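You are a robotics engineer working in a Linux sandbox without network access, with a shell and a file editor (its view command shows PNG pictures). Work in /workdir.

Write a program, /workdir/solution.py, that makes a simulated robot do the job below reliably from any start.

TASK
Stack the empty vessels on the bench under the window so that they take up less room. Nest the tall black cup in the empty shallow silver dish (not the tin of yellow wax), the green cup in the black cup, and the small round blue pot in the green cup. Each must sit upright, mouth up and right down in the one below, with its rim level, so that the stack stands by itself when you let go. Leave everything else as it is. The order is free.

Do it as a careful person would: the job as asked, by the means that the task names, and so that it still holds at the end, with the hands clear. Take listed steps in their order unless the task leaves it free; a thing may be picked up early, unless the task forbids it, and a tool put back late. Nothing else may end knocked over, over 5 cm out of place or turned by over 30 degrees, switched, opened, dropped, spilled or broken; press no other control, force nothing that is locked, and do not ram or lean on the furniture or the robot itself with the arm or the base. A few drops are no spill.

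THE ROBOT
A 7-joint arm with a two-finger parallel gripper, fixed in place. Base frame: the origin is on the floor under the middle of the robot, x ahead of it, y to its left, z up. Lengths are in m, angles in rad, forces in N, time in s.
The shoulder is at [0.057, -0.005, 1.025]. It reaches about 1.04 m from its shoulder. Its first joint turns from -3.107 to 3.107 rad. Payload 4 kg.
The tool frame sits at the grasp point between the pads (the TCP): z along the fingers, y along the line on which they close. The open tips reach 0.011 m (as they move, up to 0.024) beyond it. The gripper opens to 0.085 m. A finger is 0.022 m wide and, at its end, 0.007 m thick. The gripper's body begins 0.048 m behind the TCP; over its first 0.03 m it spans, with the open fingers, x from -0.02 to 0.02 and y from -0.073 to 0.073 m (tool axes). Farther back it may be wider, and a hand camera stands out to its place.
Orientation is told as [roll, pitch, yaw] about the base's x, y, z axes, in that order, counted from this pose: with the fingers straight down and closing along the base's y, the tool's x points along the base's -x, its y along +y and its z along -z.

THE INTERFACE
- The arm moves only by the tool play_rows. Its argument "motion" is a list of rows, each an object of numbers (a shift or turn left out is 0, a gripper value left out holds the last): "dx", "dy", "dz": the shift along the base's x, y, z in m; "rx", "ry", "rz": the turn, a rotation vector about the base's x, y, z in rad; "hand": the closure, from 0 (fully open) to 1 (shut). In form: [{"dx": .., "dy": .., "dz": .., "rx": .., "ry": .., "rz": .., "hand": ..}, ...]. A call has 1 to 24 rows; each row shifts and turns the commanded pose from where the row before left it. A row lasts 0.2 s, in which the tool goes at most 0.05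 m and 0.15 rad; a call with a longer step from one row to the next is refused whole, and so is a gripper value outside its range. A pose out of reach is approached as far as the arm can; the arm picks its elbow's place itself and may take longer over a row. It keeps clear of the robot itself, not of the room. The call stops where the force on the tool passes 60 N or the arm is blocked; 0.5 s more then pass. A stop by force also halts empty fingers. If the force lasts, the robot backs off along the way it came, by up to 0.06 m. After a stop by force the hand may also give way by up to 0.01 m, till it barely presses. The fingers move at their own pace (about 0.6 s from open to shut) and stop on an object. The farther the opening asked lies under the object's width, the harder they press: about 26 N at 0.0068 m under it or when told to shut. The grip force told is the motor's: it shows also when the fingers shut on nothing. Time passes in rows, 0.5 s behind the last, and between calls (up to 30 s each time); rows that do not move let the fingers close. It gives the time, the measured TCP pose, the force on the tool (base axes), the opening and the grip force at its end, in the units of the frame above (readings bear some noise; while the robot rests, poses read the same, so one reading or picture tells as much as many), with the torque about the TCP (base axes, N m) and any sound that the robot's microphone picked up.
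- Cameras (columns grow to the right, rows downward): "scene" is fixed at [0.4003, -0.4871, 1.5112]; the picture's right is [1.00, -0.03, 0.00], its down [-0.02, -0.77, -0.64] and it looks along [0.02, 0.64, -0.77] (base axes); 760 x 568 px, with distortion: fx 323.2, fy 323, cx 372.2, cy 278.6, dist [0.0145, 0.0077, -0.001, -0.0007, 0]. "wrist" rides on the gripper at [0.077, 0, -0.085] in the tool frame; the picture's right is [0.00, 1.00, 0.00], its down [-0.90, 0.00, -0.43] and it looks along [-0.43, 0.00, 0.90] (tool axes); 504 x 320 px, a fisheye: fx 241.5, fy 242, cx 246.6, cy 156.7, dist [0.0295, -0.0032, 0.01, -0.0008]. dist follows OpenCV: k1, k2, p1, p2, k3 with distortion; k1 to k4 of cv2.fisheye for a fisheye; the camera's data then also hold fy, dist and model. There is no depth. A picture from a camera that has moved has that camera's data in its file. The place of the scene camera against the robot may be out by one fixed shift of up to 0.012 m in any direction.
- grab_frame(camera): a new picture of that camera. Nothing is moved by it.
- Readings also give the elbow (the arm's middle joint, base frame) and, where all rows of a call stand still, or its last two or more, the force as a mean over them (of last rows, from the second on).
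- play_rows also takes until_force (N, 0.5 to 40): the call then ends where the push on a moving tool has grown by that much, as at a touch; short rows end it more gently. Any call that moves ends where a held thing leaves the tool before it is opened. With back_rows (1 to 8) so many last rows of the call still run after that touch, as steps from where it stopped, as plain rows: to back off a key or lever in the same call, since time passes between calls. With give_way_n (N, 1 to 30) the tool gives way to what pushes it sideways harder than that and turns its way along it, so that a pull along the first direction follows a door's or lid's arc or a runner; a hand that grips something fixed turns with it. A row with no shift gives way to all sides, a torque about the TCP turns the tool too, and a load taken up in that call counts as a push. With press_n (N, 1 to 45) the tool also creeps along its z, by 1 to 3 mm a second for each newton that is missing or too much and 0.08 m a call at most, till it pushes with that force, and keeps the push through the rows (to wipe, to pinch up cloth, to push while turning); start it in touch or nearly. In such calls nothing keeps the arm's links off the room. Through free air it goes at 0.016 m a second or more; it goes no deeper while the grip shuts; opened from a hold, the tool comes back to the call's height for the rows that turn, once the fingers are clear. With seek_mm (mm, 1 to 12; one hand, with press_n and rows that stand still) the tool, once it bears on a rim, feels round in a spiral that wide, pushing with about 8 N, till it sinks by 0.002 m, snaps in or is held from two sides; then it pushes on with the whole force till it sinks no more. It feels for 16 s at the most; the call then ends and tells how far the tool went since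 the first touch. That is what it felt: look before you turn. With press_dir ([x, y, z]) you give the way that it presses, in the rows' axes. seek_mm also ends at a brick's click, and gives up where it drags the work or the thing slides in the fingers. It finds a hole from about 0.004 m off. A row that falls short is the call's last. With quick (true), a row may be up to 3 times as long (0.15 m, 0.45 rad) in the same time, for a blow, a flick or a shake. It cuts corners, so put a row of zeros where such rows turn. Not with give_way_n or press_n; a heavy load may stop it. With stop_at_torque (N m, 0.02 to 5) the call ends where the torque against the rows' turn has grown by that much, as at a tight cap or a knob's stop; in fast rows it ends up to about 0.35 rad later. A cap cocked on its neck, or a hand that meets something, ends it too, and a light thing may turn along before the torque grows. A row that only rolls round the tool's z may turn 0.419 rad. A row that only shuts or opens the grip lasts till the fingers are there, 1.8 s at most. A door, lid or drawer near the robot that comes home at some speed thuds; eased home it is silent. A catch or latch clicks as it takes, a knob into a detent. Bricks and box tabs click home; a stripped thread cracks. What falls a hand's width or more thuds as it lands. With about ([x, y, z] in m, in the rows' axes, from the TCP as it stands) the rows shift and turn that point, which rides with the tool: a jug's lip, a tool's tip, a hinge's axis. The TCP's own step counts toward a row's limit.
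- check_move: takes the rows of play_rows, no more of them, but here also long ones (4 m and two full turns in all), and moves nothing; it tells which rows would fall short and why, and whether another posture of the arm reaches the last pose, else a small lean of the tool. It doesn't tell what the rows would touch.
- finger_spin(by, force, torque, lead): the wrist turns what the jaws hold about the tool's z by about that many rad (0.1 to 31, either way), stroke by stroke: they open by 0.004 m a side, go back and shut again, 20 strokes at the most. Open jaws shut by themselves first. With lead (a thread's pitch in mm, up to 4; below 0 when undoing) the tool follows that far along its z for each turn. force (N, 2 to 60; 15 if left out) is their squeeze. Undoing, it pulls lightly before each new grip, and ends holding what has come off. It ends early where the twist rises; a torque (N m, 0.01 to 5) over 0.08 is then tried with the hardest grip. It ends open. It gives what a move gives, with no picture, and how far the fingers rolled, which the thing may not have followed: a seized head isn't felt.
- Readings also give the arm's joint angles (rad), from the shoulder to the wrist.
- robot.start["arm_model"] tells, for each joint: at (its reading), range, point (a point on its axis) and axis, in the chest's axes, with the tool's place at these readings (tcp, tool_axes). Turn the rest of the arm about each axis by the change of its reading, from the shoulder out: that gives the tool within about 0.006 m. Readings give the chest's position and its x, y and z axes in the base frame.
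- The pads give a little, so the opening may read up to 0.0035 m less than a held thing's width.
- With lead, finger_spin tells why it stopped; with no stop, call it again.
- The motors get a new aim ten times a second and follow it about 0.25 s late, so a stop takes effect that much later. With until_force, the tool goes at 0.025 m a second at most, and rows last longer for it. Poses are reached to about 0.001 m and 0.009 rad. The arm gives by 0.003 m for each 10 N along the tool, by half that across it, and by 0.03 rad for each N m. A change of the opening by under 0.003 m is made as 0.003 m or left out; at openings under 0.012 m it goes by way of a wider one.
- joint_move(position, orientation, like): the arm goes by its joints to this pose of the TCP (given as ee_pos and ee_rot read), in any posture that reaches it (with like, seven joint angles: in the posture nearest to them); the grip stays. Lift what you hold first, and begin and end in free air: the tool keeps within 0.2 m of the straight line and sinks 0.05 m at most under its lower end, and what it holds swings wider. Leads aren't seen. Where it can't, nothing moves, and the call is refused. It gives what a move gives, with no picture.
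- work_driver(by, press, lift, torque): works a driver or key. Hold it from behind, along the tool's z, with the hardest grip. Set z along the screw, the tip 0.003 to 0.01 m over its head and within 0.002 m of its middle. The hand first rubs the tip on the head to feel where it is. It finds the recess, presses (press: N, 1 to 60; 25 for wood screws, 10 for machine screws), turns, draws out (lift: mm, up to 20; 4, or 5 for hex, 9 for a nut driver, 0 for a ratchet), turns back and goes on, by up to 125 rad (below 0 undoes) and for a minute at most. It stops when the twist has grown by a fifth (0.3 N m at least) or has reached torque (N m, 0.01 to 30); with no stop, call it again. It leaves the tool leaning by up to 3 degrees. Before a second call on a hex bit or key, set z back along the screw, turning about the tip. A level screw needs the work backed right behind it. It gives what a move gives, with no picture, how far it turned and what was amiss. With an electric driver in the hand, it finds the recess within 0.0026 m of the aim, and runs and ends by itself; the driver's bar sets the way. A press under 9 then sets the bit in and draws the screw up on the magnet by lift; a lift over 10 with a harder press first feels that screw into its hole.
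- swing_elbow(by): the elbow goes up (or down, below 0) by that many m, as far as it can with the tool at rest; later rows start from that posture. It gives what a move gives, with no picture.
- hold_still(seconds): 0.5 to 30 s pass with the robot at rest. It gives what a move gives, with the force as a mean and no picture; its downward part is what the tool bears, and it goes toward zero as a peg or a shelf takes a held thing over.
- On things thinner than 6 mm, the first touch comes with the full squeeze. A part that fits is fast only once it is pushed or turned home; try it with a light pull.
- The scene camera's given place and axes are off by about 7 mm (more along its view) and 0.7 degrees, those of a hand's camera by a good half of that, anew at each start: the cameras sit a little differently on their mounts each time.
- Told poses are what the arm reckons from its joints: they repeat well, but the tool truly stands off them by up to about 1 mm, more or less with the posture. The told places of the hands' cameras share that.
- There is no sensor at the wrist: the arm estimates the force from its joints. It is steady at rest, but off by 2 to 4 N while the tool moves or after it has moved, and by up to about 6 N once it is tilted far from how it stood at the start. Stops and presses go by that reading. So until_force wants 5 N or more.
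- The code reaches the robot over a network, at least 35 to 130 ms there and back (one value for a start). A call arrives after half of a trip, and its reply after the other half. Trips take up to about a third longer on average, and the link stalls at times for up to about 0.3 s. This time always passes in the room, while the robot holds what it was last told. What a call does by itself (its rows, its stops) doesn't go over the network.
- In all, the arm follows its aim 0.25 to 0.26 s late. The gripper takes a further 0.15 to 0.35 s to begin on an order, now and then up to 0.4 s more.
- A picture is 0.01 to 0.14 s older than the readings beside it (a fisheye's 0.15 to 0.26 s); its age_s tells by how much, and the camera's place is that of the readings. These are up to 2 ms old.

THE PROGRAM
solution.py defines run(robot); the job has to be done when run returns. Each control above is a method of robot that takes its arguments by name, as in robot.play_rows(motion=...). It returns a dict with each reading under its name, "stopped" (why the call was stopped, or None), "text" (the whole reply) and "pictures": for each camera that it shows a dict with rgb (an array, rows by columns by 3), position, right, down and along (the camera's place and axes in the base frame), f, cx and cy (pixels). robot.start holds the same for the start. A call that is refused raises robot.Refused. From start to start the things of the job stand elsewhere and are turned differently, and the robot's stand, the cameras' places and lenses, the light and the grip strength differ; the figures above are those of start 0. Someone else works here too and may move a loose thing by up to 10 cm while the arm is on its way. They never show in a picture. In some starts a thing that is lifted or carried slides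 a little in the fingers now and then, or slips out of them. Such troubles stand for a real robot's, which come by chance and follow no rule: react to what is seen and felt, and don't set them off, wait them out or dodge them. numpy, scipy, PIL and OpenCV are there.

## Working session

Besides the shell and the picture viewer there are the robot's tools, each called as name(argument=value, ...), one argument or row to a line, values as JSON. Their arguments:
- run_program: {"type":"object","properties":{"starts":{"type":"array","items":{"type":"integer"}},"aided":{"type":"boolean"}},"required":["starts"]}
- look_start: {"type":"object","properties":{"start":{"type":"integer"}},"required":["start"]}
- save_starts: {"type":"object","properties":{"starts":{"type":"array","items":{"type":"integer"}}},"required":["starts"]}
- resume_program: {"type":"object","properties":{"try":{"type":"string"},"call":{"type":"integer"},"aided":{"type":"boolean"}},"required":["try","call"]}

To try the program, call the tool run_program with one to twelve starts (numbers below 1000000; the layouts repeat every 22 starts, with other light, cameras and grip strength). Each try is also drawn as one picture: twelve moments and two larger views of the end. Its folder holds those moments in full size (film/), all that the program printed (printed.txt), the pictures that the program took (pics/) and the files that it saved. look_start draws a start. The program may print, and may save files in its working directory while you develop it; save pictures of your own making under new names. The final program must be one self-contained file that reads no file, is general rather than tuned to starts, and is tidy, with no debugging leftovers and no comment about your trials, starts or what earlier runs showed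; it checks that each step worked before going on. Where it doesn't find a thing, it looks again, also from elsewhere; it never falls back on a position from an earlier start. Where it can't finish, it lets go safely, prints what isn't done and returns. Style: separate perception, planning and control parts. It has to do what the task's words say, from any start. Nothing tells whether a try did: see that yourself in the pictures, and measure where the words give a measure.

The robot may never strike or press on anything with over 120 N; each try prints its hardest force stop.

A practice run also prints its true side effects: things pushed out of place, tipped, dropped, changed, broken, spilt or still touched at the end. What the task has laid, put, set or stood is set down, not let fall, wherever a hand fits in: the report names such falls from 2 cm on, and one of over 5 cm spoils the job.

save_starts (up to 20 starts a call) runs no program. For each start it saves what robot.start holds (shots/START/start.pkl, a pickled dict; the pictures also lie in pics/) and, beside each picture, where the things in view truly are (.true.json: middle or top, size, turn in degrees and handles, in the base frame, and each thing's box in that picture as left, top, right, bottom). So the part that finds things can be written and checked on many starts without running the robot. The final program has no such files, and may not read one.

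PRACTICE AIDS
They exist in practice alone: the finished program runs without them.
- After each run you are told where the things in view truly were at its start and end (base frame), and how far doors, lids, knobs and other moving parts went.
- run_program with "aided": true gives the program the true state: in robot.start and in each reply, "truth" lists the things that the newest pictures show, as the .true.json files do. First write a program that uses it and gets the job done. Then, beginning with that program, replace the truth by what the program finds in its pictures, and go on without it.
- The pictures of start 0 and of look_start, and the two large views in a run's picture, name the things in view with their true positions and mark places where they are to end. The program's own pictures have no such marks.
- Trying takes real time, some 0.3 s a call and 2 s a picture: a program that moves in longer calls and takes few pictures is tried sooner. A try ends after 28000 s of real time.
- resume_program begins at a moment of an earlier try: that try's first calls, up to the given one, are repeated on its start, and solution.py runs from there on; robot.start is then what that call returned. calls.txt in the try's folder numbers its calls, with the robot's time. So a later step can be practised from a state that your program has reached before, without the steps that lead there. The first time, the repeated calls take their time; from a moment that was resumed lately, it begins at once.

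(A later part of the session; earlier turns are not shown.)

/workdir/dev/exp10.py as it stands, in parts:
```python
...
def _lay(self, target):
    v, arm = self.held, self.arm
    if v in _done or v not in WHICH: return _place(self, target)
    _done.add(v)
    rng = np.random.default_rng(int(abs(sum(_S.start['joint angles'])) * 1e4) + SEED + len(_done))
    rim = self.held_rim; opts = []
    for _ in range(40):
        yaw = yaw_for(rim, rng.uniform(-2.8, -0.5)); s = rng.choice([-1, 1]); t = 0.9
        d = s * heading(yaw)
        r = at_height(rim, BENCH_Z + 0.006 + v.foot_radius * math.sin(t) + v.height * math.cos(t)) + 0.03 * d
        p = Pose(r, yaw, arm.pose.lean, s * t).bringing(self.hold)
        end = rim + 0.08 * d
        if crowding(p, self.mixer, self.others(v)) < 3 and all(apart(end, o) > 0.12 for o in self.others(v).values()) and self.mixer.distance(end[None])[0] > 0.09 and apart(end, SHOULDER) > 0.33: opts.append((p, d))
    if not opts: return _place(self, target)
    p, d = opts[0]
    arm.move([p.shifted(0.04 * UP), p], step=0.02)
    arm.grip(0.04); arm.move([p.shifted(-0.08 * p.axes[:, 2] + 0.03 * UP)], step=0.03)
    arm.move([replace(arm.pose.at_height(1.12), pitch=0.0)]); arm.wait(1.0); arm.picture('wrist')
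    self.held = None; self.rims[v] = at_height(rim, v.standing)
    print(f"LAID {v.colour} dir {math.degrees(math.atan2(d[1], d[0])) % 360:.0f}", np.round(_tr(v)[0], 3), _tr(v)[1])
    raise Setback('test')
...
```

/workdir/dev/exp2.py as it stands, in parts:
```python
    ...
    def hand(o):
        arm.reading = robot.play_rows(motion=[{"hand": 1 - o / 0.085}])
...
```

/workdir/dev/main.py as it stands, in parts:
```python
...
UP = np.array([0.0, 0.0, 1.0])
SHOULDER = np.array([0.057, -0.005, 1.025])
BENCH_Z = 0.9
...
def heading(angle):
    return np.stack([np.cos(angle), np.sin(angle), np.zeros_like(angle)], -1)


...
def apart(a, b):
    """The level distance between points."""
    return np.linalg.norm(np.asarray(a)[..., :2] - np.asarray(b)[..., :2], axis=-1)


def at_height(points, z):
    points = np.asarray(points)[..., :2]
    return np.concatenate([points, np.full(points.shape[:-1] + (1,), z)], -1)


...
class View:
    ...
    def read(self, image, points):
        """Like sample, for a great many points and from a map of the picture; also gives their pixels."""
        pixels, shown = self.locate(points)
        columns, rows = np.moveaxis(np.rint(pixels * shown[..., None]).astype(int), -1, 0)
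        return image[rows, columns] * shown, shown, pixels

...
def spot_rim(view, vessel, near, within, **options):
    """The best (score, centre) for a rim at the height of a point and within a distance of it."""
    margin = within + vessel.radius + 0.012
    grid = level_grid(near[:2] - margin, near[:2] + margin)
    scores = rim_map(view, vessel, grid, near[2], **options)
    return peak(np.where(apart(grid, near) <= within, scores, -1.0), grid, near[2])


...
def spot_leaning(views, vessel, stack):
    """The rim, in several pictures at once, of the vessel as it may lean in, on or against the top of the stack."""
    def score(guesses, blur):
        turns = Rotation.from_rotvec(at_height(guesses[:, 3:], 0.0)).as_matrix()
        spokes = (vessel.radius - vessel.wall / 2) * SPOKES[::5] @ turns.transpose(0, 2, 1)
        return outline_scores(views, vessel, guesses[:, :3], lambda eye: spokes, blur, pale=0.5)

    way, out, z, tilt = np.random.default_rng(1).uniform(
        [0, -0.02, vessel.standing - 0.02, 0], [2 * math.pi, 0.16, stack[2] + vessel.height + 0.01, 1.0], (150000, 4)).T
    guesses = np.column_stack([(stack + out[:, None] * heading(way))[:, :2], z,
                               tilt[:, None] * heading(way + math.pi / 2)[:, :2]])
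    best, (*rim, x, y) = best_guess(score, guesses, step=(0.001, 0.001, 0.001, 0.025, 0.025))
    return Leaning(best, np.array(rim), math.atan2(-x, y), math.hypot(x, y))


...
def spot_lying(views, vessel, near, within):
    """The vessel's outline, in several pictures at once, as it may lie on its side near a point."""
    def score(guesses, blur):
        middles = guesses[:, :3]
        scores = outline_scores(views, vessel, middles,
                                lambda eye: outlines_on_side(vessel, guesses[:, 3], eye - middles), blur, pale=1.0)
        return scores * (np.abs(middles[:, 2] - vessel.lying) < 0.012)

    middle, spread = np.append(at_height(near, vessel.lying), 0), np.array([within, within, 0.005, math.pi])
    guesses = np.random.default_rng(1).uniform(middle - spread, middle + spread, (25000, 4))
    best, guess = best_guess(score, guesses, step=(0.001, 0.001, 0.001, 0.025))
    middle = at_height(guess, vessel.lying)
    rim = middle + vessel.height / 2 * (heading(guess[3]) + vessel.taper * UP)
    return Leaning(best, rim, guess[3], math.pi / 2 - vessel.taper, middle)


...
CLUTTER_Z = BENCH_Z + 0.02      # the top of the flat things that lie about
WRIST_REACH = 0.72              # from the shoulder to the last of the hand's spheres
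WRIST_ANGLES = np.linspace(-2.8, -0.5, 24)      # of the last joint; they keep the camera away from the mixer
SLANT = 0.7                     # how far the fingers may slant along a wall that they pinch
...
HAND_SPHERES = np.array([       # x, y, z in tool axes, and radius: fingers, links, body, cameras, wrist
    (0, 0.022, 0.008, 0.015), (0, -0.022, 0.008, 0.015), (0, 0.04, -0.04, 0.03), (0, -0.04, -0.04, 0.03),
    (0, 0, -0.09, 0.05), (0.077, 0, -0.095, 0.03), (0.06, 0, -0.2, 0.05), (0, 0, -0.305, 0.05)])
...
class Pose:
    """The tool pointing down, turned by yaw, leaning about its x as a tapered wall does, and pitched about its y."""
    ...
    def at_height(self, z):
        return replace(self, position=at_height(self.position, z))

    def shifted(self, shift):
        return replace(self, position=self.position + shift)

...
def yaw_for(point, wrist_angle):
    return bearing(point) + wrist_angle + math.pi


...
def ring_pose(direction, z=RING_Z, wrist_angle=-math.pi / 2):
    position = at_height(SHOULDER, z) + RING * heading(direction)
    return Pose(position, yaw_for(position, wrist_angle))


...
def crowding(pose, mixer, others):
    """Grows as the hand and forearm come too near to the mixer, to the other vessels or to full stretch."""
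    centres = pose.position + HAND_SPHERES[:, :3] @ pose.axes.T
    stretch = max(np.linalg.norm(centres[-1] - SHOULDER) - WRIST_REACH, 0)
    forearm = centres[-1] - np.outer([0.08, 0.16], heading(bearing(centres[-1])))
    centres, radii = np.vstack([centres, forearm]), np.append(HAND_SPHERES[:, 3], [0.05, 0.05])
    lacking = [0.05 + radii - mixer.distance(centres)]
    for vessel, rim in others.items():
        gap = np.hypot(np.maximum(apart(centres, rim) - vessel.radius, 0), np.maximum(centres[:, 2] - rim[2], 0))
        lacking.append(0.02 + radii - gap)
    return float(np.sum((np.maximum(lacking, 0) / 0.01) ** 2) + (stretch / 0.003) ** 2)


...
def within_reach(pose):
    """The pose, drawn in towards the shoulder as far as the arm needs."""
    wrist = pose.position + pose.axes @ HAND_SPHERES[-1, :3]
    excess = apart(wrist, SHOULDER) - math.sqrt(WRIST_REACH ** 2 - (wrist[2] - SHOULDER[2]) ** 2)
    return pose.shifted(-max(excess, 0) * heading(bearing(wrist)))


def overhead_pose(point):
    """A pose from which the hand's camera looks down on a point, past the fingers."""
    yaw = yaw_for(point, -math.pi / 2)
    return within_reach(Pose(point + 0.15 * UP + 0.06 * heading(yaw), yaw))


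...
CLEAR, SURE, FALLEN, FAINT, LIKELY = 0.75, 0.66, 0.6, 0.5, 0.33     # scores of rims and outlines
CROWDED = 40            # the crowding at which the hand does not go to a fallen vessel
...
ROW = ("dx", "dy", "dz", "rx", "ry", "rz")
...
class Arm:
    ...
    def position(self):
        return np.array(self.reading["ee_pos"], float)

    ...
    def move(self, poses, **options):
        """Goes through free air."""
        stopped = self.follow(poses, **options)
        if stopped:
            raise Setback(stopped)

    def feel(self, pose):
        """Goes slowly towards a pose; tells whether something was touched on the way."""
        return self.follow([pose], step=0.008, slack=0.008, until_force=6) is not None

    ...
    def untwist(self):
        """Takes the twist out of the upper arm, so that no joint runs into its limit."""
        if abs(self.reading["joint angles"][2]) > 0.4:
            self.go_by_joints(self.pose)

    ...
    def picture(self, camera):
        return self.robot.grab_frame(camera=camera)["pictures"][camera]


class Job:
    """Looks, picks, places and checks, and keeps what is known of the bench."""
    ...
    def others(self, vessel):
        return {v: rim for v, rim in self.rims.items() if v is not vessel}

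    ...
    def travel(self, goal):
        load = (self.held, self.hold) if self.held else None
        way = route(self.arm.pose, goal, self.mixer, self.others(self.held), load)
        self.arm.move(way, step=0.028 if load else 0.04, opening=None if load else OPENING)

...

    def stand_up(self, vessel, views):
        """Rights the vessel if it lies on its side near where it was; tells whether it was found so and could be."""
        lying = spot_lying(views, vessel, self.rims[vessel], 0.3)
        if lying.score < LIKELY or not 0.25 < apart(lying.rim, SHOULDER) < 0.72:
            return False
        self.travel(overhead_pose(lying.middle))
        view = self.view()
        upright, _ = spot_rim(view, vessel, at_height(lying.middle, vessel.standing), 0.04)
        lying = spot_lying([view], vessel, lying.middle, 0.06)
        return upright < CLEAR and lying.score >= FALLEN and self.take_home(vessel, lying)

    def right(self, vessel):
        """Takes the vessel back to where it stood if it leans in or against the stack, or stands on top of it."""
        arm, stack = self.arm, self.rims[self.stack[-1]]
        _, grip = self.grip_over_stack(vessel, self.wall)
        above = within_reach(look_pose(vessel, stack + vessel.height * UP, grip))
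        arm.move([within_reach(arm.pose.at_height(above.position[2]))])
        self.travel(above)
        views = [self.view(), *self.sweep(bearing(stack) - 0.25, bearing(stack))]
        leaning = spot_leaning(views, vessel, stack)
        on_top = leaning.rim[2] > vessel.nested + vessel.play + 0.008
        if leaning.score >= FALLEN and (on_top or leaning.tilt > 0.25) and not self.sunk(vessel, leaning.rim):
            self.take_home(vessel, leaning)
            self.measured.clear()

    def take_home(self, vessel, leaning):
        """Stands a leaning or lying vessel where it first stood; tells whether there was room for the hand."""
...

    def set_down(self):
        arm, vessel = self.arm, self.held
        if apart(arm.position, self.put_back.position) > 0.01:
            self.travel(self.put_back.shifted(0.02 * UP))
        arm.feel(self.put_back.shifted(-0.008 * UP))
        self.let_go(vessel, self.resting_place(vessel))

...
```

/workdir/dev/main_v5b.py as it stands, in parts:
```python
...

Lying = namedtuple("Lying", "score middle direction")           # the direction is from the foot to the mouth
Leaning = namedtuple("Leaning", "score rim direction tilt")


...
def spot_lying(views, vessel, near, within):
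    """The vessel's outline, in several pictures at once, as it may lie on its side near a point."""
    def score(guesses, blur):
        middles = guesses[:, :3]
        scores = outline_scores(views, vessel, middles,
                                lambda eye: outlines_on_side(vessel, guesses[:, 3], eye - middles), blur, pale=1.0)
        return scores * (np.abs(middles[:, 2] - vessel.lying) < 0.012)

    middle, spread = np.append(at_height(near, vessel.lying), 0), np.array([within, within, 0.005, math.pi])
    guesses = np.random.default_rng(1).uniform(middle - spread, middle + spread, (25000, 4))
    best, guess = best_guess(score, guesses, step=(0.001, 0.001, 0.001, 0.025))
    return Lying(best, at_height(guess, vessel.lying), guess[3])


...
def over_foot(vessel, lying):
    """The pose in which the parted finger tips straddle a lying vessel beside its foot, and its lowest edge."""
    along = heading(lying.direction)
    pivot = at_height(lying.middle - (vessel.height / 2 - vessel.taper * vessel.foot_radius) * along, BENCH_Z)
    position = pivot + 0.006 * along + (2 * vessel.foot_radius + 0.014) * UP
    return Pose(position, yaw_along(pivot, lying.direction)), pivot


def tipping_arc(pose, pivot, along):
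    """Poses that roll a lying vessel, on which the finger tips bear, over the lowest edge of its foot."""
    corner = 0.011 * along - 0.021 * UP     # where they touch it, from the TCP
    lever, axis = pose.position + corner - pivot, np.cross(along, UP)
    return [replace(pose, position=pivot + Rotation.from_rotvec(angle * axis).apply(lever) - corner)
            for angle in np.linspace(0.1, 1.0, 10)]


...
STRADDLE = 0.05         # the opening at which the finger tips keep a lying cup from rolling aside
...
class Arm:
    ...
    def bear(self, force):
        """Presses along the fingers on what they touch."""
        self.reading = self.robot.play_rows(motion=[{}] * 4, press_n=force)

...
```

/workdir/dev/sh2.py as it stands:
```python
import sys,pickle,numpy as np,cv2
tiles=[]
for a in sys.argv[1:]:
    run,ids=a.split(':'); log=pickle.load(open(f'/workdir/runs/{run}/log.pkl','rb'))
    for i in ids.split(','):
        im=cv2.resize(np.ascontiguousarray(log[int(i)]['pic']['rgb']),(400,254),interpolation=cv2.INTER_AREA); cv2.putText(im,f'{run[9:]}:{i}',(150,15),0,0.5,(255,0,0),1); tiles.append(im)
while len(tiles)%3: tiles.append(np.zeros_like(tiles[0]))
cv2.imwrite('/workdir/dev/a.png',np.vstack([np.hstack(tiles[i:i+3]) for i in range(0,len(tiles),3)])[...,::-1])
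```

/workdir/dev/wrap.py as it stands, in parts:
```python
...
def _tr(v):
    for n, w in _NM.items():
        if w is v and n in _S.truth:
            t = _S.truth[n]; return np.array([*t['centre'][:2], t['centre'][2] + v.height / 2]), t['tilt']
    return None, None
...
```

View /workdir/dev/a.png

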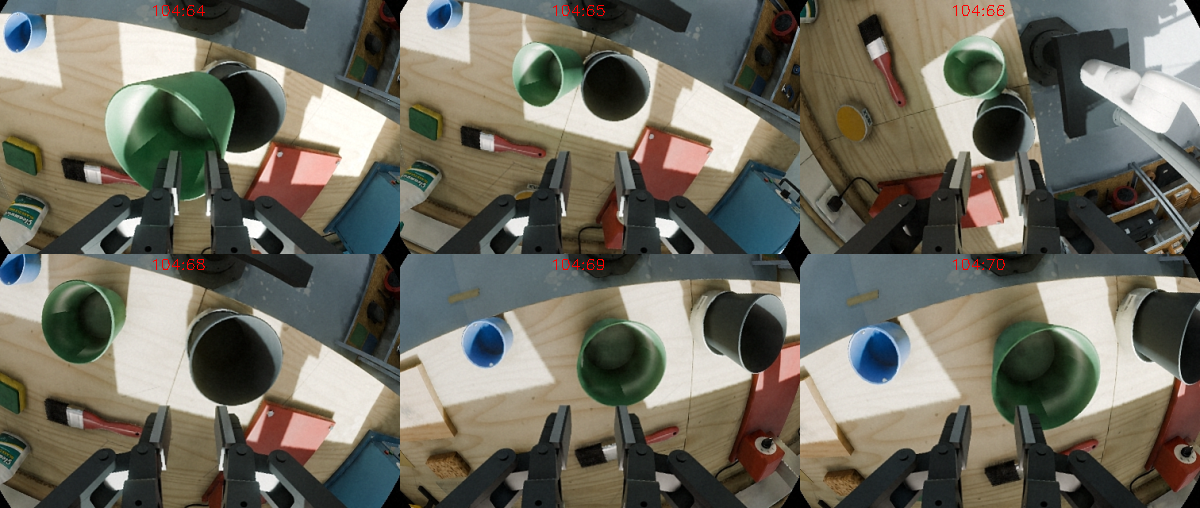

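```bash
cd /workdir && (cat dev/main.py; cat <<'E'

def run(robot):
    job = Job(robot); arm = job.arm
    job.travel(ring_pose(0.0)); arm.untwist()
    for wrist, s in ((-0.05, 1), (-0.4, 1), (-0.8, 1), (-2.98, -1), (-2.6, -1), (-2.2, -1)):
        job.travel(ring_pose(0.0, wrist_angle=wrist)); arm.untwist()
        out = []
        for r in (0.32, 0.35, 0.38, 0.41, 0.44, 0.47):
            p = at_height(SHOULDER, 0.97) + r * heading(0.0)
            goal = Pose(p, yaw_for(p, wrist), 0.0, s * 0.79)
            w = goal.position + goal.axes @ HAND_SPHERES[-1, :3]
            mid = replace(goal, position=at_height(p, 1.08), pitch=s * 0.4)
            rows = []; pos, ax = arm.position, arm.axes
            for q in (mid, goal):
                rows.append(dict(zip(ROW, map(float, [*(q.position - pos), *Rotation.from_matrix(q.axes @ ax.T).as_rotvec()])))); pos, ax = q.position, q.axes
            rep = robot.check_move(motion=rows)
            print(wrist, r, f"wr {apart(w, SHOULDER):.3f}", rep['text'][:110].replace('\n', ' '))
    print(list(rep))
E
) > solution.py
```

```text
(no output)
```

run_program(
  starts=[0],
  aided=true,
)

```text
start 0: the program ran to its end; ended at 18 s after 43 calls; force stops 0; side effects: none; picture: runs/047_start0/film.png
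truly, at the start (base frame, m): mixing cup middle [0.403, 0.228, 0.955], turned -121.0 degrees; hard oil dish middle [0.527, -0.022, 0.918], turned 0.0 degrees; plaster cup middle [0.412, -0.215, 0.945], turned -74.0 degrees; back box middle [0.375, -0.348, 0.923], turned -123.0 degrees
truly, at the end (base frame, m): mixing cup middle [0.403, 0.228, 0.955], turned -121.0 degrees; hard oil dish middle [0.527, -0.022, 0.918], turned 0.0 degrees; plaster cup middle [0.412, -0.215, 0.945], turned -74.0 degrees; back box middle [0.375, -0.348, 0.923], turned -123.0 degrees; mixer paddle middle [0.63, 0.2, 1.172], turned to 0.0 degrees (shut 0.0, open 360.0); filler mixer head middle [0.659, 0.2, 1.394], slid to 0.0 (shut 0.0, open 0.17); filler mixer speed dial middle [0.72, 0.122, 0.98], turned to 0.0 degrees (shut 0.0, open 150.0)
truly, parts that move: mixer paddle turns from 0 (shut) to 360 (open) degrees: 0 at the start, 0 to 0 on the way, 0 at the end; filler mixer head slides from 0 (shut) to 170 (open) mm: 0 at the start, 0 to 0 on the way, 0 at the end; filler mixer speed dial turns from 0 (shut) to 150 (open) degrees: 0 at the start, 0 to 0 on the way, 0 at the end
-0.05 0.32 wr 0.104 would fall short: row 2 (row 2: joint 4 at its end (1 is at the shoulder); short by 0.028 m and 0.105 rad; no 
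-0.05 0.35 wr 0.134 would fall short: row 2 (row 2: joint 4 at its end (1 is at the shoulder); short by 0.019 m and 0.07 rad; no c
-0.05 0.38 wr 0.164 would fall short: row 2 (row 2: joint 4 at its end (1 is at the shoulder); short by 0.006 m and 0.017 rad; no 
-0.05 0.41 wr 0.194 every row is in reach
-0.05 0.44 wr 0.224 every row is in reach
-0.05 0.47 wr 0.254 every row is in reach
-0.4 0.32 wr 0.147 would fall short: row 2 (row 2: the arm would meet the robot's body; short by 0.02 m and 0.07 rad; no clear po
-0.4 0.35 wr 0.172 every row is in reach
-0.4 0.38 wr 0.199 every row is in reach
-0.4 0.41 wr 0.227 every row is in reach
-0.4 0.44 wr 0.255 every row is in reach
-0.4 0.47 wr 0.283 every row is in reach
-0.8 0.32 wr 0.230 every row is in reach
-0.8 0.35 wr 0.253 every row is in reach
-0.8 0.38 wr 0.277 every row is in reach
-0.8 0.41 wr 0.302 every row is in reach
-0.8 0.44 wr 0.328 every row is in reach
-0.8 0.47 wr 0.355 every row is in reach
-2.98 0.32 wr 0.112 would fall short: row 2 (row 2: the arm would meet the robot's body; short by 0.026 m and 0.087 rad; no clear 
-2.98 0.35 wr 0.141 would fall short: row 2 (row 2: joint 4 at its end (1 is at the shoulder); short by 0.019 m and 0.07 rad; no c
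-2.98 0.38 wr 0.170 would fall short: row 2 (row 2: joint 4 at its end (1 is at the shoulder); short by 0.009 m and 0.035 rad; ano
-2.98 0.41 wr 0.199 every row is in reach
-2.98 0.44 wr 0.229 every row is in reach
-2.98 0.47 wr 0.259 every row is in reach
-2.6 0.32 wr 0.175 every row is in reach
-2.6 0.35 wr 0.199 every row is in reach
-2.6 0.38 wr 0.224 every row is in reach
-2.6 0.41 wr 0.251 every row is in reach
-2.6 0.44 wr 0.278 every row is in reach
-2.6 0.47 wr 0.305 every row is in reach
-2.2 0.32 wr 0.260 every row is in reach
-2.2 0.35 wr 0.283 every row is in reach
-2.2 0.38 wr 0.307 every row is in reach
-2.2 0.41 wr 0.332 every row is in reach
-2.2 0.44 wr 0.358 every row is in reach
-2.2 0.47 wr 0.385 every row is in reach
['stopped', 'text', 'every row is in reach', 'truth', 'pictures']
```

```bash
cd /workdir && cp dev/main_v5b.py dev/main.py && python3 - <<'E'
s=open('dev/main.py').read()
def rep(a,b):
    global s
    assert s.count(a)==1,(a,s.count(a)); s=s.replace(a,b)
def cut(a,b,new=''):
    global s
    i=s.index(a); j=s.index(b,i); s=s[:i]+new+s[j:]
rep('''Lying = namedtuple("Lying", "score middle direction")           # the direction is from the foot to the mouth
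Leaning = namedtuple("Leaning", "score rim direction tilt")
''','''Fallen = namedtuple("Fallen", "score rim middle direction tilt")    # the direction is the one its mouth leans to
''')
rep('''    return Leaning(best, np.array(rim), math.atan2(-x, y), math.hypot(x, y))
''','''    middle = rim - Rotation.from_rotvec([x, y, 0]).apply(vessel.height / 2 * UP)
    return Fallen(best, np.array(rim), middle, math.atan2(-x, y), math.hypot(x, y))
''')
rep('''    middle, spread = np.append(at_height(near, vessel.lying), 0), np.array([within, within, 0.005, math.pi])
    guesses = np.random.default_rng(1).uniform(middle - spread, middle + spread, (25000, 4))
''','''    spread = np.random.default_rng(1).uniform(-1, 1, (25000, 4)) * [within, within, 0.005, math.pi]
    guesses = np.append(at_height(near, vessel.lying), 0) + spread
''')
rep('''    return Lying(best, at_height(guess, vessel.lying), guess[3])
''','''    middle, direction = at_height(guess, vessel.lying), guess[3]
    rim = middle + vessel.height / 2 * (heading(direction) + vessel.taper * UP)
    return Fallen(best, rim, middle, direction, math.pi / 2 - vessel.taper)
''')
rep('''WRIST_REACH = 0.72              # from the shoulder to the last of the hand's spheres
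''','''FOLDED, STRETCHED = 0.27, 0.72  # the limits of the distance from the shoulder to the last of the hand's spheres
''')
rep('''to the other vessels or to full stretch."""''','''to the other vessels or to the arm's limits."""''')
rep('''    stretch = max(np.linalg.norm(centres[-1] - SHOULDER) - WRIST_REACH, 0)
''','''    reach = np.linalg.norm(centres[-1] - SHOULDER)
''')
rep('''+ (stretch / 0.003) ** 2)''','''+ (max(FOLDED - reach, reach - STRETCHED, 0) / 0.003) ** 2)''')
rep('math.sqrt(WRIST_REACH ** 2','math.sqrt(STRETCHED ** 2')
cut('    def stand_up(','    def right(','''    def stand_up(self, vessel, views):
        """Rights the vessel if it lies on its side near where it was; tells whether it was found so and could be."""
        lying = spot_lying(views, vessel, self.rims[vessel], 0.3)
        if lying.score < LIKELY or not 0.25 < apart(lying.middle, SHOULDER) < 0.72:
            return False
        self.travel(overhead_pose(lying.middle))
        view = self.view()
        upright, _ = spot_rim(view, vessel, at_height(lying.middle, vessel.standing), 0.04)
        lying = spot_lying([view], vessel, lying.middle, 0.06)
        if upright >= CLEAR or lying.score < FALLEN:
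            return False
        return self.take_home(vessel, lying) or self.roll_up(vessel, lying)

''')
rep('''    def set_down(self):
''','''    def roll_up(self, vessel, lying):
        """Bears on a lying vessel and rolls it over its foot; tells whether there was room for the hand."""
        arm, along = self.arm, heading(lying.direction)
        pose, pivot = over_foot(vessel, lying)
        way = tipping_arc(pose, pivot, along)
        way.append(way[-1].shifted(-0.05 * along))
        if max(crowding(p, self.mixer, self.others(vessel)) for p in way) > CROWDED:
            return False
        self.rims[vessel] = at_height(pivot - vessel.foot_radius * along, vessel.standing)
        arm.move([pose.at_height(arm.position[2]), pose.shifted(0.02 * UP)], opening=STRADDLE)
        if arm.feel(pose.shifted(-0.012 * UP)):
            arm.bear(10)
            arm.move(tipping_arc(arm.pose, pivot, along), step=0.003, press_n=10)
            arm.feel(way[-1])
        arm.move([arm.pose.at_height(BENCH_Z + 0.2)], step=0.02)
        return True

    def set_down(self):
''')
open('dev/main.py','w').write(s)
E
sed -i 's/> 0.33: opts/> 0.36 and apart(end, SHOULDER) > apart(rim, SHOULDER) - (0.08 if apart(rim, SHOULDER) > 0.46 else 0.0): opts/' dev/exp10.py
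cat >> dev/exp10.py <<'E'
_ru = Job.roll_up
def _ru2(self, v, lying):
    r = _ru(self, v, lying)
    self.arm.picture('wrist'); print('  roll ->', r, np.round(_tr(v)[0], 3), _tr(v)[1]); return r
Job.roll_up = _ru2
E
(cat dev/main.py dev/wrap.py dev/exp10.py; echo "SEED=0; WHICH=(BLACK,GREEN,BLUE)") > solution.py
```

```text
(no output)
```

run_program(
  starts=[116,117,118,119,120,121],
  aided=true,
)

```text
start 116: the program ran to its end; ended at 318 s after 234 calls; force stops 0; side effects: trowel tub tipped; picture: runs/048_start116/film.png
truly, at the start (base frame, m): mixing cup middle [0.295, 0.394, 0.955], turned -36.0 degrees; hard oil dish middle [0.439, 0.467, 0.918], turned 98.0 degrees; plaster cup middle [0.407, 0.277, 0.945], turned -135.0 degrees; back box middle [0.63, 0.097, 0.923], turned 129.0 degrees
truly, at the end (base frame, m): mixing cup middle [0.438, 0.467, 0.959], turned -107.0 degrees; plaster cup middle [0.262, 0.353, 0.947], turned 154.0 degrees; back box middle [0.63, 0.097, 0.923], turned 129.0 degrees; oil brush middle [0.587, 0.318, 0.908], turned -41.0 degrees
truly, parts that move: mixer paddle turns from 0 (shut) to 360 (open) degrees: 0 at the start, 0 to 0 on the way, 0 at the end; filler mixer speed dial turns from 0 (shut) to 150 (open) degrees: 0 at the start, 0 to 0 on the way, 0 at the end; glass cleaner spray trigger turns from 0 (shut) to 20 (open) degrees: -0 at the start, -0 to -0 on the way, -0 at the end
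LAID black dir 169 [0.295 0.356 1.005] 85
Trying again: test.
    lying black 8 views 0.74 tilt 85 dir 221 err [1. 3. 0.]
    lying black 1 views 0.82 tilt 85 dir 222 err [-1.  0.  0.]
  take_home cost 0.0 pitch 0.79 wrist -0.42
  -> True [-0.009  0.005  0.   ] 0
Trying again: the fingers missed the green cup.
Trying again: the green cup hangs askew.
LAID green dir 272 [0.262 0.353 0.992] 84
Trying again: test.
    lying green 8 views 0.77 tilt 84 dir 237 err [-1.  3.  1.]
    lying green 1 views 0.89 tilt 84 dir 239 err [-1.  1.  1.]
  take_home cost 152.2 pitch 0.77 wrist -0.17
  -> False [-0.102 -0.005  0.002] 84
  roll -> False [0.262 0.353 0.992] 84
    lying green 8 views 0.37 tilt 84 dir 301 err [ 486. -184.    1.]
    lying green 1 views 0.39 tilt 84 dir 310 err [ 480. -196.    1.]
    lying green 8 views 0.35 tilt 84 dir 303 err [ 488. -184.    1.]
    lying green 1 views 0.37 tilt 84 dir 142 err [ 469. -182.    1.]
Stopping: can't make out the green cup.
Done: the black cup in the silver dish.
Not done: the green cup in the black cup.
Not done: the blue pot in the green cup.
t 317.7 pics 89

start 117: the program ran to its end; ended at 178 s after 152 calls; force stops 0; side effects: beaker tipped; picture: runs/048_start117/film.png
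truly, at the start (base frame, m): mixing cup middle [0.375, 0.405, 0.955], turned 110.0 degrees; hard oil dish middle [0.371, 0.023, 0.918], turned -172.0 degrees; plaster cup middle [0.343, -0.259, 0.945], turned 110.0 degrees; back box middle [0.39, -0.418, 0.923], turned -94.0 degrees; mixer paddle middle [0.58, 0.25, 1.172], turned to 0.0 degrees (shut 0.0, open 360.0); oil brush middle [0.59, -0.19, 0.908], turned -86.0 degrees; filler mixer head middle [0.609, 0.25, 1.394], slid to 0.0 (shut 0.0, open 0.17); filler mixer speed dial middle [0.67, 0.172, 0.98], turned to 0.0 degrees (shut 0.0, open 150.0)
truly, at the end (base frame, m): mixing cup middle [0.365, 0.444, 0.95], turned -170.0 degrees; hard oil dish middle [0.371, 0.023, 0.918], turned -172.0 degrees; plaster cup middle [0.343, -0.259, 0.945], turned 110.0 degrees; back box middle [0.39, -0.418, 0.923], turned -94.0 degrees
truly, parts that move: mixer paddle turns from 0 (shut) to 360 (open) degrees: 0 at the start, 0 to 0 on the way, 0 at the end; filler mixer head slides from 0 (shut) to 170 (open) mm: 0 at the start, 0 to 0 on the way, 0 at the end; filler mixer speed dial turns from 0 (shut) to 150 (open) degrees: 0 at the start, 0 to 0 on the way, 0 at the end; paint shaker timer dial turns from 0 (shut) to 120 (open) degrees: 0 at the start, 0 to 0 on the way, 0 at the end; paint shaker stop button slides from 0 (shut) to 3 (open) mm: -0 at the start, -0 to -0 on the way, -0 at the end; paint shaker start button slides from 0 (shut) to 3 (open) mm: -0 at the start, -0 to -0 on the way, -0 at the end; paint shaker door turns from 0 (shut) to 110 (open) degrees: 0 at the start, 0 to 0 on the way, 0 at the end
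LAID black dir 151 [0.365 0.444 1.005] 85
Trying again: test.
    lying black 8 views 0.48 tilt 85 dir 112 err [-17.  -3.   0.]
    lying black 1 views 0.40 tilt 85 dir 114 err [ 3. -3.  0.]
    lying black 8 views 0.24 tilt 85 dir 187 err [ -57. -711.    0.]
Trying again: the arm fell short.
Trying again: the arm fell short.
Trying again: the arm fell short.
Trying again: the arm fell short.
Trying again: the arm fell short.
Trying again: the arm fell short.
Trying again: the arm fell short.
Trying again: the arm fell short.
Trying again: the arm fell short.
Trying again: the arm fell short.
Trying again: the arm fell short.
Trying again: the arm fell short.
Trying again: the arm fell short.
Trying again: the arm fell short.
Trying again: the arm fell short.
Trying again: the arm fell short.
Trying again: the arm fell short.
Trying again: the arm fell short.
Stopping: too many setbacks.
Not done: the black cup in the silver dish.
Not done: the green cup in the black cup.
Not done: the blue pot in the green cup.
t 177.5 pics 39

start 118: the program ran to its end; ended at 223 s after 173 calls; force stops 0; side effects: none; picture: runs/048_start118/film.png
truly, at the start (base frame, m): mixing cup middle [0.403, 0.197, 0.955], turned 100.0 degrees; hard oil dish middle [0.565, 0.023, 0.918], turned 96.0 degrees; plaster cup middle [0.483, -0.12, 0.945], turned -7.0 degrees; back box middle [0.474, -0.308, 0.923], turned -129.0 degrees; oil brush middle [0.64, -0.19, 0.908], turned -86.0 degrees
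truly, at the end (base frame, m): mixing cup middle [0.566, 0.02, 0.959], turned -170.0 degrees; hard oil dish middle [0.565, 0.022, 0.918], turned 96.0 degrees; plaster cup middle [0.566, 0.02, 0.969], turned 113.0 degrees; back box middle [0.565, 0.022, 0.951], turned -126.0 degrees; oil brush middle [0.64, -0.19, 0.908], turned -86.0 degrees; mixer paddle middle [0.63, 0.25, 1.172], turned to 0.0 degrees (shut 0.0, open 360.0); filler mixer speed dial middle [0.72, 0.172, 0.98], turned to 0.0 degrees (shut 0.0, open 150.0)
truly, parts that move: mixer paddle turns from 0 (shut) to 360 (open) degrees: 0 at the start, 0 to 0 on the way, 0 at the end; filler mixer head slides from 0 (shut) to 170 (open) mm: 0 at the start, 0 to 0 on the way, 0 at the end; filler mixer speed dial turns from 0 (shut) to 150 (open) degrees: 0 at the start, 0 to 0 on the way, 0 at the end; glass cleaner spray trigger turns from 0 (shut) to 20 (open) degrees: -0 at the start, -0 to -0 on the way, -0 at the end
Trying again: the black cup is not where it was.
LAID black dir 288 [0.436 0.093 1.005] 85
Trying again: test.
    lying black 8 views 0.72 tilt 85 dir 327 err [4. 1. 0.]
    lying black 1 views 0.89 tilt 85 dir 327 err [ 2. -2.  0.]
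  take_home cost 3.4 pitch -0.78 wrist -0.60
  -> True [ 0.003 -0.004  0.   ] 0
LAID green dir 302 [ 0.466 -0.073  0.99 ] 0
Trying again: test.
LAID blue dir 165 [ 0.461 -0.339  0.946] 0
Trying again: test.
Done: the black cup in the silver dish.
Done: the green cup in the black cup.
Done: the blue pot in the green cup.
t 223.0 pics 54

start 119: the program ran to its end; ended at 183 s after 131 calls; force stops 0; side effects: beaker tipped; picture: runs/048_start119/film.png
truly, at the start (base frame, m): mixing cup middle [0.487, 0.433, 0.955], turned -52.0 degrees; hard oil dish middle [0.356, 0.108, 0.918], turned 17.0 degrees; plaster cup middle [0.463, -0.099, 0.945], turned 175.0 degrees; back box middle [0.357, -0.343, 0.923], turned 62.0 degrees; mixer paddle middle [0.58, 0.25, 1.172], turned to 0.0 degrees (shut 0.0, open 360.0); filler mixer head middle [0.609, 0.25, 1.394], slid to 0.0 (shut 0.0, open 0.17); filler mixer speed dial middle [0.67, 0.172, 0.98], turned to 0.0 degrees (shut 0.0, open 150.0)
truly, at the end (base frame, m): mixing cup middle [0.454, 0.427, 0.95], turned 113.0 degrees; hard oil dish middle [0.356, 0.108, 0.918], turned 17.0 degrees; plaster cup middle [0.463, -0.099, 0.945], turned 175.0 degrees; back box middle [0.357, -0.343, 0.923], turned 62.0 degrees; oil brush middle [0.59, -0.19, 0.908], turned -86.0 degrees; wax sponge middle [0.59, -0.41, 0.916]
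truly, parts that move: mixer paddle turns from 0 (shut) to 360 (open) degrees: 0 at the start, 0 to 0 on the way, 0 at the end; filler mixer head slides from 0 (shut) to 170 (open) mm: 0 at the start, 0 to 0 on the way, 0 at the end; filler mixer speed dial turns from 0 (shut) to 150 (open) degrees: 0 at the start, 0 to 0 on the way, 0 at the end; paint shaker door turns from 0 (shut) to 110 (open) degrees: 0 at the start, 0 to 0 on the way, 0 at the end; paint shaker stop button slides from 0 (shut) to 3 (open) mm: -0 at the start, -0 to -0 on the way, -0 at the end; paint shaker start button slides from 0 (shut) to 3 (open) mm: -0 at the start, -0 to -0 on the way, -0 at the end; paint shaker timer dial turns from 0 (shut) to 120 (open) degrees: 0 at the start, 0 to 0 on the way, 0 at the end
LAID black dir 168 [0.454 0.427 1.005] 85
Trying again: test.
    lying black 8 views 0.63 tilt 85 dir 205 err [-5.  5.  0.]
    lying black 1 views 0.60 tilt 85 dir 205 err [-3.  4.  0.]
    lying black 8 views 0.22 tilt 85 dir 87 err [-103. -329.    0.]
    lying black 8 views 0.25 tilt 85 dir 86 err [-103. -326.    0.]
Stopping: can't make out the black cup.
Not done: the black cup in the silver dish.
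Not done: the green cup in the black cup.
Not done: the blue pot in the green cup.
t 182.6 pics 54

start 120: the program ran to its end; ended at 912 s after 630 calls; force stops 0; side effects: beaker tipped; picture: runs/048_start120/film.png
truly, at the start (base frame, m): mixing cup middle [0.301, 0.399, 0.955], turned -160.0 degrees; hard oil dish middle [0.392, 0.247, 0.918], turned 17.0 degrees; plaster cup middle [0.469, 0.115, 0.945], turned -122.0 degrees; back box middle [0.542, -0.086, 0.923], turned 158.0 degrees
truly, at the end (base frame, m): mixing cup middle [0.345, 0.414, 0.95], turned -64.0 degrees; hard oil dish middle [0.392, 0.247, 0.918], turned 17.0 degrees; plaster cup middle [0.469, 0.115, 0.945], turned -122.0 degrees; back box middle [0.542, -0.086, 0.923], turned 158.0 degrees; oil brush middle [0.552, 0.283, 0.908], turned -41.0 degrees; mixer paddle middle [0.233, 0.587, 1.172], turned to 0.0 degrees (shut 0.0, open 360.0); filler mixer speed dial middle [0.352, 0.595, 0.98], turned to 0.0 degrees (shut 0.0, open 150.0)
truly, parts that move: mixer paddle turns from 0 (shut) to 360 (open) degrees: 0 at the start, 0 to 0 on the way, 0 at the end; filler mixer head slides from 0 (shut) to 170 (open) mm: 0 at the start, 0 to 0 on the way, 0 at the end; filler mixer speed dial turns from 0 (shut) to 150 (open) degrees: 0 at the start, 0 to 0 on the way, 0 at the end; glass cleaner spray trigger turns from 0 (shut) to 20 (open) degrees: -0 at the start, -0 to -0 on the way, -0 at the end
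.  0.]
  take_home cost 12.1 pitch -0.79 wrist -0.52
Trying again: the arm fell short.
    lying black 8 views 0.71 tilt 85 dir 19 err [-0. 12.  0.]
    lying black 1 views 0.89 tilt 85 dir 18 err [-1.  9.  0.]
  take_home cost 13.7 pitch -0.79 wrist -0.52
Trying again: the arm fell short.
    lying black 8 views 0.74 tilt 85 dir 18 err [ 1. 12.  0.]
    lying black 1 views 0.90 tilt 85 dir 18 err [-1.  8.  0.]
  take_home cost 13.2 pitch -0.79 wrist -0.52
Trying again: the arm fell short.
    lying black 8 views 0.74 tilt 85 dir 19 err [ 1. 14.  0.]
    lying black 1 views 0.90 tilt 85 dir 18 err [-1.  7.  0.]
  take_home cost 11.8 pitch -0.79 wrist -0.52
Trying again: the arm fell short.
    lying black 8 views 0.71 tilt 85 dir 18 err [ 1. 10.  0.]
    lying black 1 views 0.91 tilt 85 dir 18 err [-1.  6.  0.]
  take_home cost 11.4 pitch -0.79 wrist -0.52
Trying again: the arm fell short.
    lying black 8 views 0.70 tilt 85 dir 19 err [ 2. 13.  0.]
    lying black 1 views 0.91 tilt 85 dir 19 err [-0.  6.  0.]
  take_home cost 12.1 pitch -0.79 wrist -0.52
Trying again: the arm fell short.
    lying black 8 views 0.73 tilt 85 dir 19 err [ 2. 14.  0.]
    lying black 1 views 0.90 tilt 85 dir 19 err [-1.  7.  0.]
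  take_home cost 12.0 pitch -0.79 wrist -0.52
Trying again: the arm fell short.
    lying black 8 views 0.71 tilt 85 dir 18 err [ 2. 10.  0.]
    lying black 1 views 0.89 tilt 85 dir 18 err [-1.  6.  0.]
  take_home cost 11.2 pitch -0.79 wrist -0.52
Trying again: the arm fell short.
    lying black 8 views 0.74 tilt 85 dir 18 err [ 1. 12.  0.]
    lying black 1 views 0.90 tilt 85 dir 19 err [-0.  6.  0.]
  take_home cost 12.4 pitch -0.79 wrist -0.52
Trying again: the arm fell short.
    lying black 8 views 0.71 tilt 85 dir 18 err [ 3. 10.  0.]
    lying black 1 views 0.90 tilt 85 dir 19 err [-1.  6.  0.]
  take_home cost 11.4 pitch -0.79 wrist -0.52
Trying again: the arm fell short.
    lying black 8 views 0.71 tilt 85 dir 18 err [1. 8. 0.]
    lying black 1 views 0.90 tilt 85 dir 19 err [-1.  7.  0.]
  take_home cost 12.6 pitch -0.79 wrist -0.52
Trying again: the arm fell short.
    lying black 8 views 0.74 tilt 85 dir 18 err [ 2. 11.  0.]
    lying black 1 views 0.90 tilt 85 dir 18 err [-1.  6.  0.]
  take_home cost 9.9 pitch -0.79 wrist -0.52
Trying again: the arm fell short.
Stopping: too many setbacks.
Not done: the black cup in the silver dish.
Not done: the green cup in the black cup.
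Not done: the blue pot in the green cup.
t 911.5 pics 255

start 121: the program ran to its end; ended at 197 s after 139 calls; force stops 0; side effects: beaker tipped; picture: runs/048_start121/film.png
truly, at the start (base frame, m): mixing cup middle [0.355, 0.257, 0.955], turned -95.0 degrees; hard oil dish middle [0.487, 0.051, 0.918], turned -109.0 degrees; plaster cup middle [0.425, -0.217, 0.945], turned 83.0 degrees; back box middle [0.363, -0.424, 0.923], turned -80.0 degrees; oil brush middle [0.59, -0.19, 0.908], turned -86.0 degrees; wax sponge middle [0.59, -0.41, 0.916]
truly, at the end (base frame, m): mixing cup middle [0.133, 0.553, 0.05], turned 96.0 degrees; hard oil dish middle [0.487, 0.051, 0.918], turned -109.0 degrees; plaster cup middle [0.425, -0.217, 0.945], turned 83.0 degrees; back box middle [0.363, -0.424, 0.923], turned -80.0 degrees; oil brush middle [0.59, -0.19, 0.908], turned -86.0 degrees; wax sponge middle [0.59, -0.41, 0.916]
truly, parts that move: mixer paddle turns from 0 (shut) to 360 (open) degrees: 0 at the start, 0 to 0 on the way, 0 at the end; filler mixer head slides from 0 (shut) to 170 (open) mm: 0 at the start, 0 to 0 on the way, 0 at the end; filler mixer speed dial turns from 0 (shut) to 150 (open) degrees: 0 at the start, 0 to 0 on the way, 0 at the end; paint shaker timer dial turns from 0 (shut) to 120 (open) degrees: 0 at the start, 0 to 0 on the way, 0 at the end; paint shaker stop button slides from 0 (shut) to 3 (open) mm: -0 at the start, -0 to -0 on the way, -0 at the end; paint shaker start button slides from 0 (shut) to 3 (open) mm: -0 at the start, -0 to -0 on the way, -0 at the end
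Trying again: the fingers missed the black cup.
LAID black dir 196 [0.133 0.553 0.105] 85
Trying again: test.
    lying black 8 views 0.35 tilt 85 dir 175 err [ 331. -501.  900.]
    lying black 1 views 0.49 tilt 85 dir 354 err [ 344. -500.  900.]
    lying black 8 views 0.32 tilt 85 dir 83 err [ 321. -516.  900.]
    lying black 8 views 0.40 tilt 85 dir 168 err [-221.  -54.  900.]
    lying black 1 views 0.45 tilt 85 dir 9 err [-172. -121.  900.]
Stopping: can't make out the black cup.
Not done: the black cup in the silver dish.
Not done: the green cup in the black cup.
Not done: the blue pot in the green cup.
t 196.9 pics 56
```

```bash
cd /workdir && grep -v "^  pic" runs/048_start117/events.txt | sed 's/gap=.*q=/q=/; s/truth.*//' | tail -100 | head -28 | cut -c1-170; echo; grep -v "^  pic" runs/048_start120/events.txt | sed 's/gap=.*q=/q=/; s/truth.*//' | awk '/^take_home/{n=0; f=1} f{print; n++; if(n>7) f=0}' | head -18 | cut -c1-170; echo;  grep -v "^  pic" runs/046_start114/events.txt | sed 's/gap=.*q=/q=/; s/truth.*//' | grep -B6 -A5 -m1 "^recover" | cut -c1-170; grep "stand_up" runs/048_start117/events.txt runs/048_start119/events.txt runs/048_start116/events.txt runs/048_start120/events.txt| grep pic | head -8
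```

```text
    lying black 8 views 0.24 tilt 85 dir 187 err [ -57. -711.    0.]
  -> green[ 0.346 -0.264  0.99 ] blue[ 0.396 -0.424  0.945] silver[0.367 0.022 0.936] black[ 0.148 -0.236  1.01 ]
  play_rows t=130.2 p=[0.2952, -0.1559, 1.1205] r=[0.061, -0.008, 0.253] q=[-2.044, 0.321, -1.796, 1.639, 0.255, 1.597, -2.653] 
  play_rows t=132.6 p=[0.1095, -0.2697, 1.1206] r=[0.087, -0.007, -0.852] q=[-2.923, 0.337, -1.855, 1.66, 0.236, 1.592, -2.941] 
    spot_rim black [ 0.043 -0.167  1.01 ] 0.41 (0.13,){} err=[-322. -611.    5.] tilt=85
    fit_rim black [ 0.042  -0.1645  1.0148] 0.00 (){'unknowns': 3} err=[-323.  -608.5    9.8] tilt=85
    spot_rim black [ 0.043  -0.1655  1.0148] 0.40 (0.004,){} err=[-322.  -609.5    9.8] tilt=85
  play_rows t=133.7 p=[0.0711, -0.2543, 1.1199] r=[0.089, 0.0, -0.969] q=[-3.06, 0.433, -1.988, 1.698, 0.305, 1.63, -3.06] 
recover [] 
  play_rows t=134.5 p=[0.0715, -0.2543, 1.12] r=[0.087, 0.001, -0.969] q=[-3.056, 0.429, -1.986, 1.698, 0.305, 1.632, -3.06] 
  play_rows t=135.3 p=[0.0715, -0.2543, 1.12] r=[0.088, 0.002, -0.967] q=[-3.056, 0.429, -1.986, 1.698, 0.305, 1.632, -3.06] 
inspect ['black'] 
  play_rows t=136.1 p=[0.0694, -0.2543, 1.12] r=[0.088, 0.004, -0.967] q=[-3.058, 0.433, -1.984, 1.696, 0.307, 1.634, -3.056] 
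recover [] 
  play_rows t=136.9 p=[0.0695, -0.2543, 1.12] r=[0.088, 0.004, -0.967] q=[-3.058, 0.433, -1.984, 1.696, 0.307, 1.634, -3.056] 
  play_rows t=137.6 p=[0.0695, -0.2543, 1.12] r=[0.088, 0.004, -0.967] q=[-3.058, 0.433, -1.984, 1.696, 0.307, 1.634, -3.056] 
inspect ['black'] 
  play_rows t=138.4 p=[0.0683, -0.2535, 1.12] r=[0.087, 0.002, -0.976] q=[-3.067, 0.433, -1.991, 1.7, 0.307, 1.634, -3.061] 
recover [] 
  play_rows t=139.2 p=[0.0683, -0.2535, 1.12] r=[0.087, 0.003, -0.976] q=[-3.067, 0.433, -1.99, 1.7, 0.307, 1.634, -3.061] 
  play_rows t=140.0 p=[0.0683, -0.2535, 1.12] r=[0.087, 0.003, -0.976] q=[-3.067, 0.433, -1.99, 1.7, 0.307, 1.634, -3.061] 
inspect ['black'] 
  play_rows t=140.8 p=[0.0669, -0.2536, 1.12] r=[0.087, 0.003, -0.978] q=[-3.068, 0.436, -1.99, 1.698, 0.309, 1.635, -3.06] 
recover [] 
  play_rows t=141.5 p=[0.0669, -0.2536, 1.12] r=[0.087, 0.003, -0.976] q=[-3.068, 0.436, -1.99, 1.7, 0.309, 1.635, -3.06] 
  play_rows t=142.3 p=[0.0669, -0.2536, 1.12] r=[0.087, 0.003, -0.976] q=[-3.068, 0.435, -1.99, 1.7, 0.309, 1.635, -3.06] 
inspect ['black'] 
  play_rows t=143.1 p=[0.0661, -0.2536, 1.12] r=[0.093, 0.01, -0.976] q=[-3.058, 0.433, -1.974, 1.693, 0.307, 1.642, -3.054] 

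take_home ['black'] 
  play_rows t=83.9 p=[0.371, 0.3386, 1.0495] r=[-0.08, -0.69, -2.929] q=[0.284, 1.016, -1.127, 0.808, 0.274, 2.056, -1.0] 
recover [] 
  play_rows t=84.7 p=[0.3709, 0.3385, 1.0496] r=[-0.078, -0.687, -2.93] q=[0.283, 1.016, -1.129, 0.81, 0.276, 2.054, -1.002] 
  play_rows t=85.7 p=[0.3717, 0.3389, 1.0604] r=[-0.082, -0.682, -2.938] q=[0.351, 0.915, -0.794, 0.794, 0.056, 2.051, -0.855] 
inspect ['black'] 
  play_rows t=89.9 p=[0.4466, 0.4213, 1.1192] r=[0.087, -0.002, 1.262] q=[0.726, 0.744, -0.209, 0.539, 0.063, 1.899, -2.745] 
    spot_rim black [0.3677 0.3911 1.0098] 0.32 (0.13,){} err=[ 22.7 -22.9   4.8] tilt=85
take_home ['black'] 
  play_rows t=130.2 p=[0.3714, 0.3387, 1.0492] r=[-0.075, -0.688, -2.939] q=[0.283, 1.016, -1.127, 0.81, 0.276, 2.053, -1.007] 
recover [] 
  play_rows t=131.0 p=[0.3714, 0.3386, 1.0494] r=[-0.074, -0.686, -2.941] q=[0.281, 1.014, -1.131, 0.812, 0.278, 2.051, -1.009] 
  play_rows t=132.0 p=[0.3718, 0.3393, 1.0607] r=[-0.08, -0.681, -2.944] q=[0.347, 0.913, -0.803, 0.794, 0.061, 2.047, -0.866] 
inspect ['black'] 
  play_rows t=136.4 p=[0.4465, 0.4233, 1.12] r=[0.087, 0.0, 1.26] q=[0.728, 0.754, -0.222, 0.518, 0.075, 1.911, -2.752] 
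    spot_rim black [0.3678 0.3922 1.0098] 0.31 (0.13,){} err=[ 22.8 -21.8   4.8] tilt=85
take_home ['black'] 
  play_rows t=177.9 p=[0.3705, 0.3381, 1.0481] r=[-0.082, -0.691, -2.932] q=[0.271, 1.037, -1.187, 0.817, 0.309, 2.054, -1.031] 

  play_rows t=13.0 p=[0.2695, 0.221, 1.2202] r=[-0.002, 0.004, 2.387] q=[1.56, -0.021, 0.737, 1.316, 0.017, 1.841, -1.573] 
  play_rows t=14.6 p=[0.1803, 0.279, 1.2203] r=[-0.002, -0.007, 2.728] q=[1.693, -0.016, 0.534, 1.312, 0.002, 1.84, -1.573] 
  play_rows t=20.6 p=[0.0813, 0.3047, 1.2199] r=[0.002, 0.004, 3.072] q=[3.054, -0.148, 1.346, 1.323, 0.154, 1.852, -1.74] 
  -> blue[0.578 0.076 0.945] green[0.502 0.242 0.99 ] silver[0.354 0.33  0.936] black[0.062 0.64  1.01 ]
inspect ['silver'] 
  play_rows t=26.2 p=[0.1874, 0.3235, 1.0799] r=[-0.002, 0.007, 2.447] q=[2.316, 0.175, 1.33, 1.682, -0.164, 1.417, -1.66] 
recover [] 
  play_rows t=26.9 p=[0.1875, 0.3235, 1.08] r=[-0.002, 0.007, 2.447] q=[2.316, 0.175, 1.328, 1.682, -0.164, 1.417, -1.66] 
  play_rows t=27.7 p=[0.1875, 0.3235, 1.08] r=[-0.002, 0.007, 2.447] q=[2.316, 0.176, 1.328, 1.682, -0.164, 1.417, -1.66] 
inspect ['silver'] 
  play_rows t=30.7 p=[0.4081, 0.3301, 1.0803] r=[0.003, -0.002, 1.585] q=[1.321, 0.518, 1.004, 1.257, -0.435, 1.59, -1.946] 
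    spot_rim silver [0.3578 0.3278 0.936 ] 0.88 (0.13,){} err=[ 3.8 -1.2  0. ] tilt=0
runs/048_start117/events.txt:  pic 25 ['stand_up', 'survey']
runs/048_start119/events.txt:  pic 25 ['stand_up', 'survey']
runs/048_start116/events.txt:  pic 22 ['stand_up', 'survey']
runs/048_start116/events.txt:  pic 23 ['_th2', 'stand_up']
runs/048_start116/events.txt:  pic 53 ['stand_up', 'survey']
runs/048_start116/events.txt:  pic 54 ['_th2', 'stand_up']
runs/048_start116/events.txt:  pic 55 ['_ru2', 'stand_up']
runs/048_start116/events.txt:  pic 70 ['stand_up', 'survey']
```

```bash
cd /workdir && python3 dev/sh2.py 048_start117:25,22,23 048_start119:25,22,23 048_start116:53,50,51
```

```text
(no output)
```

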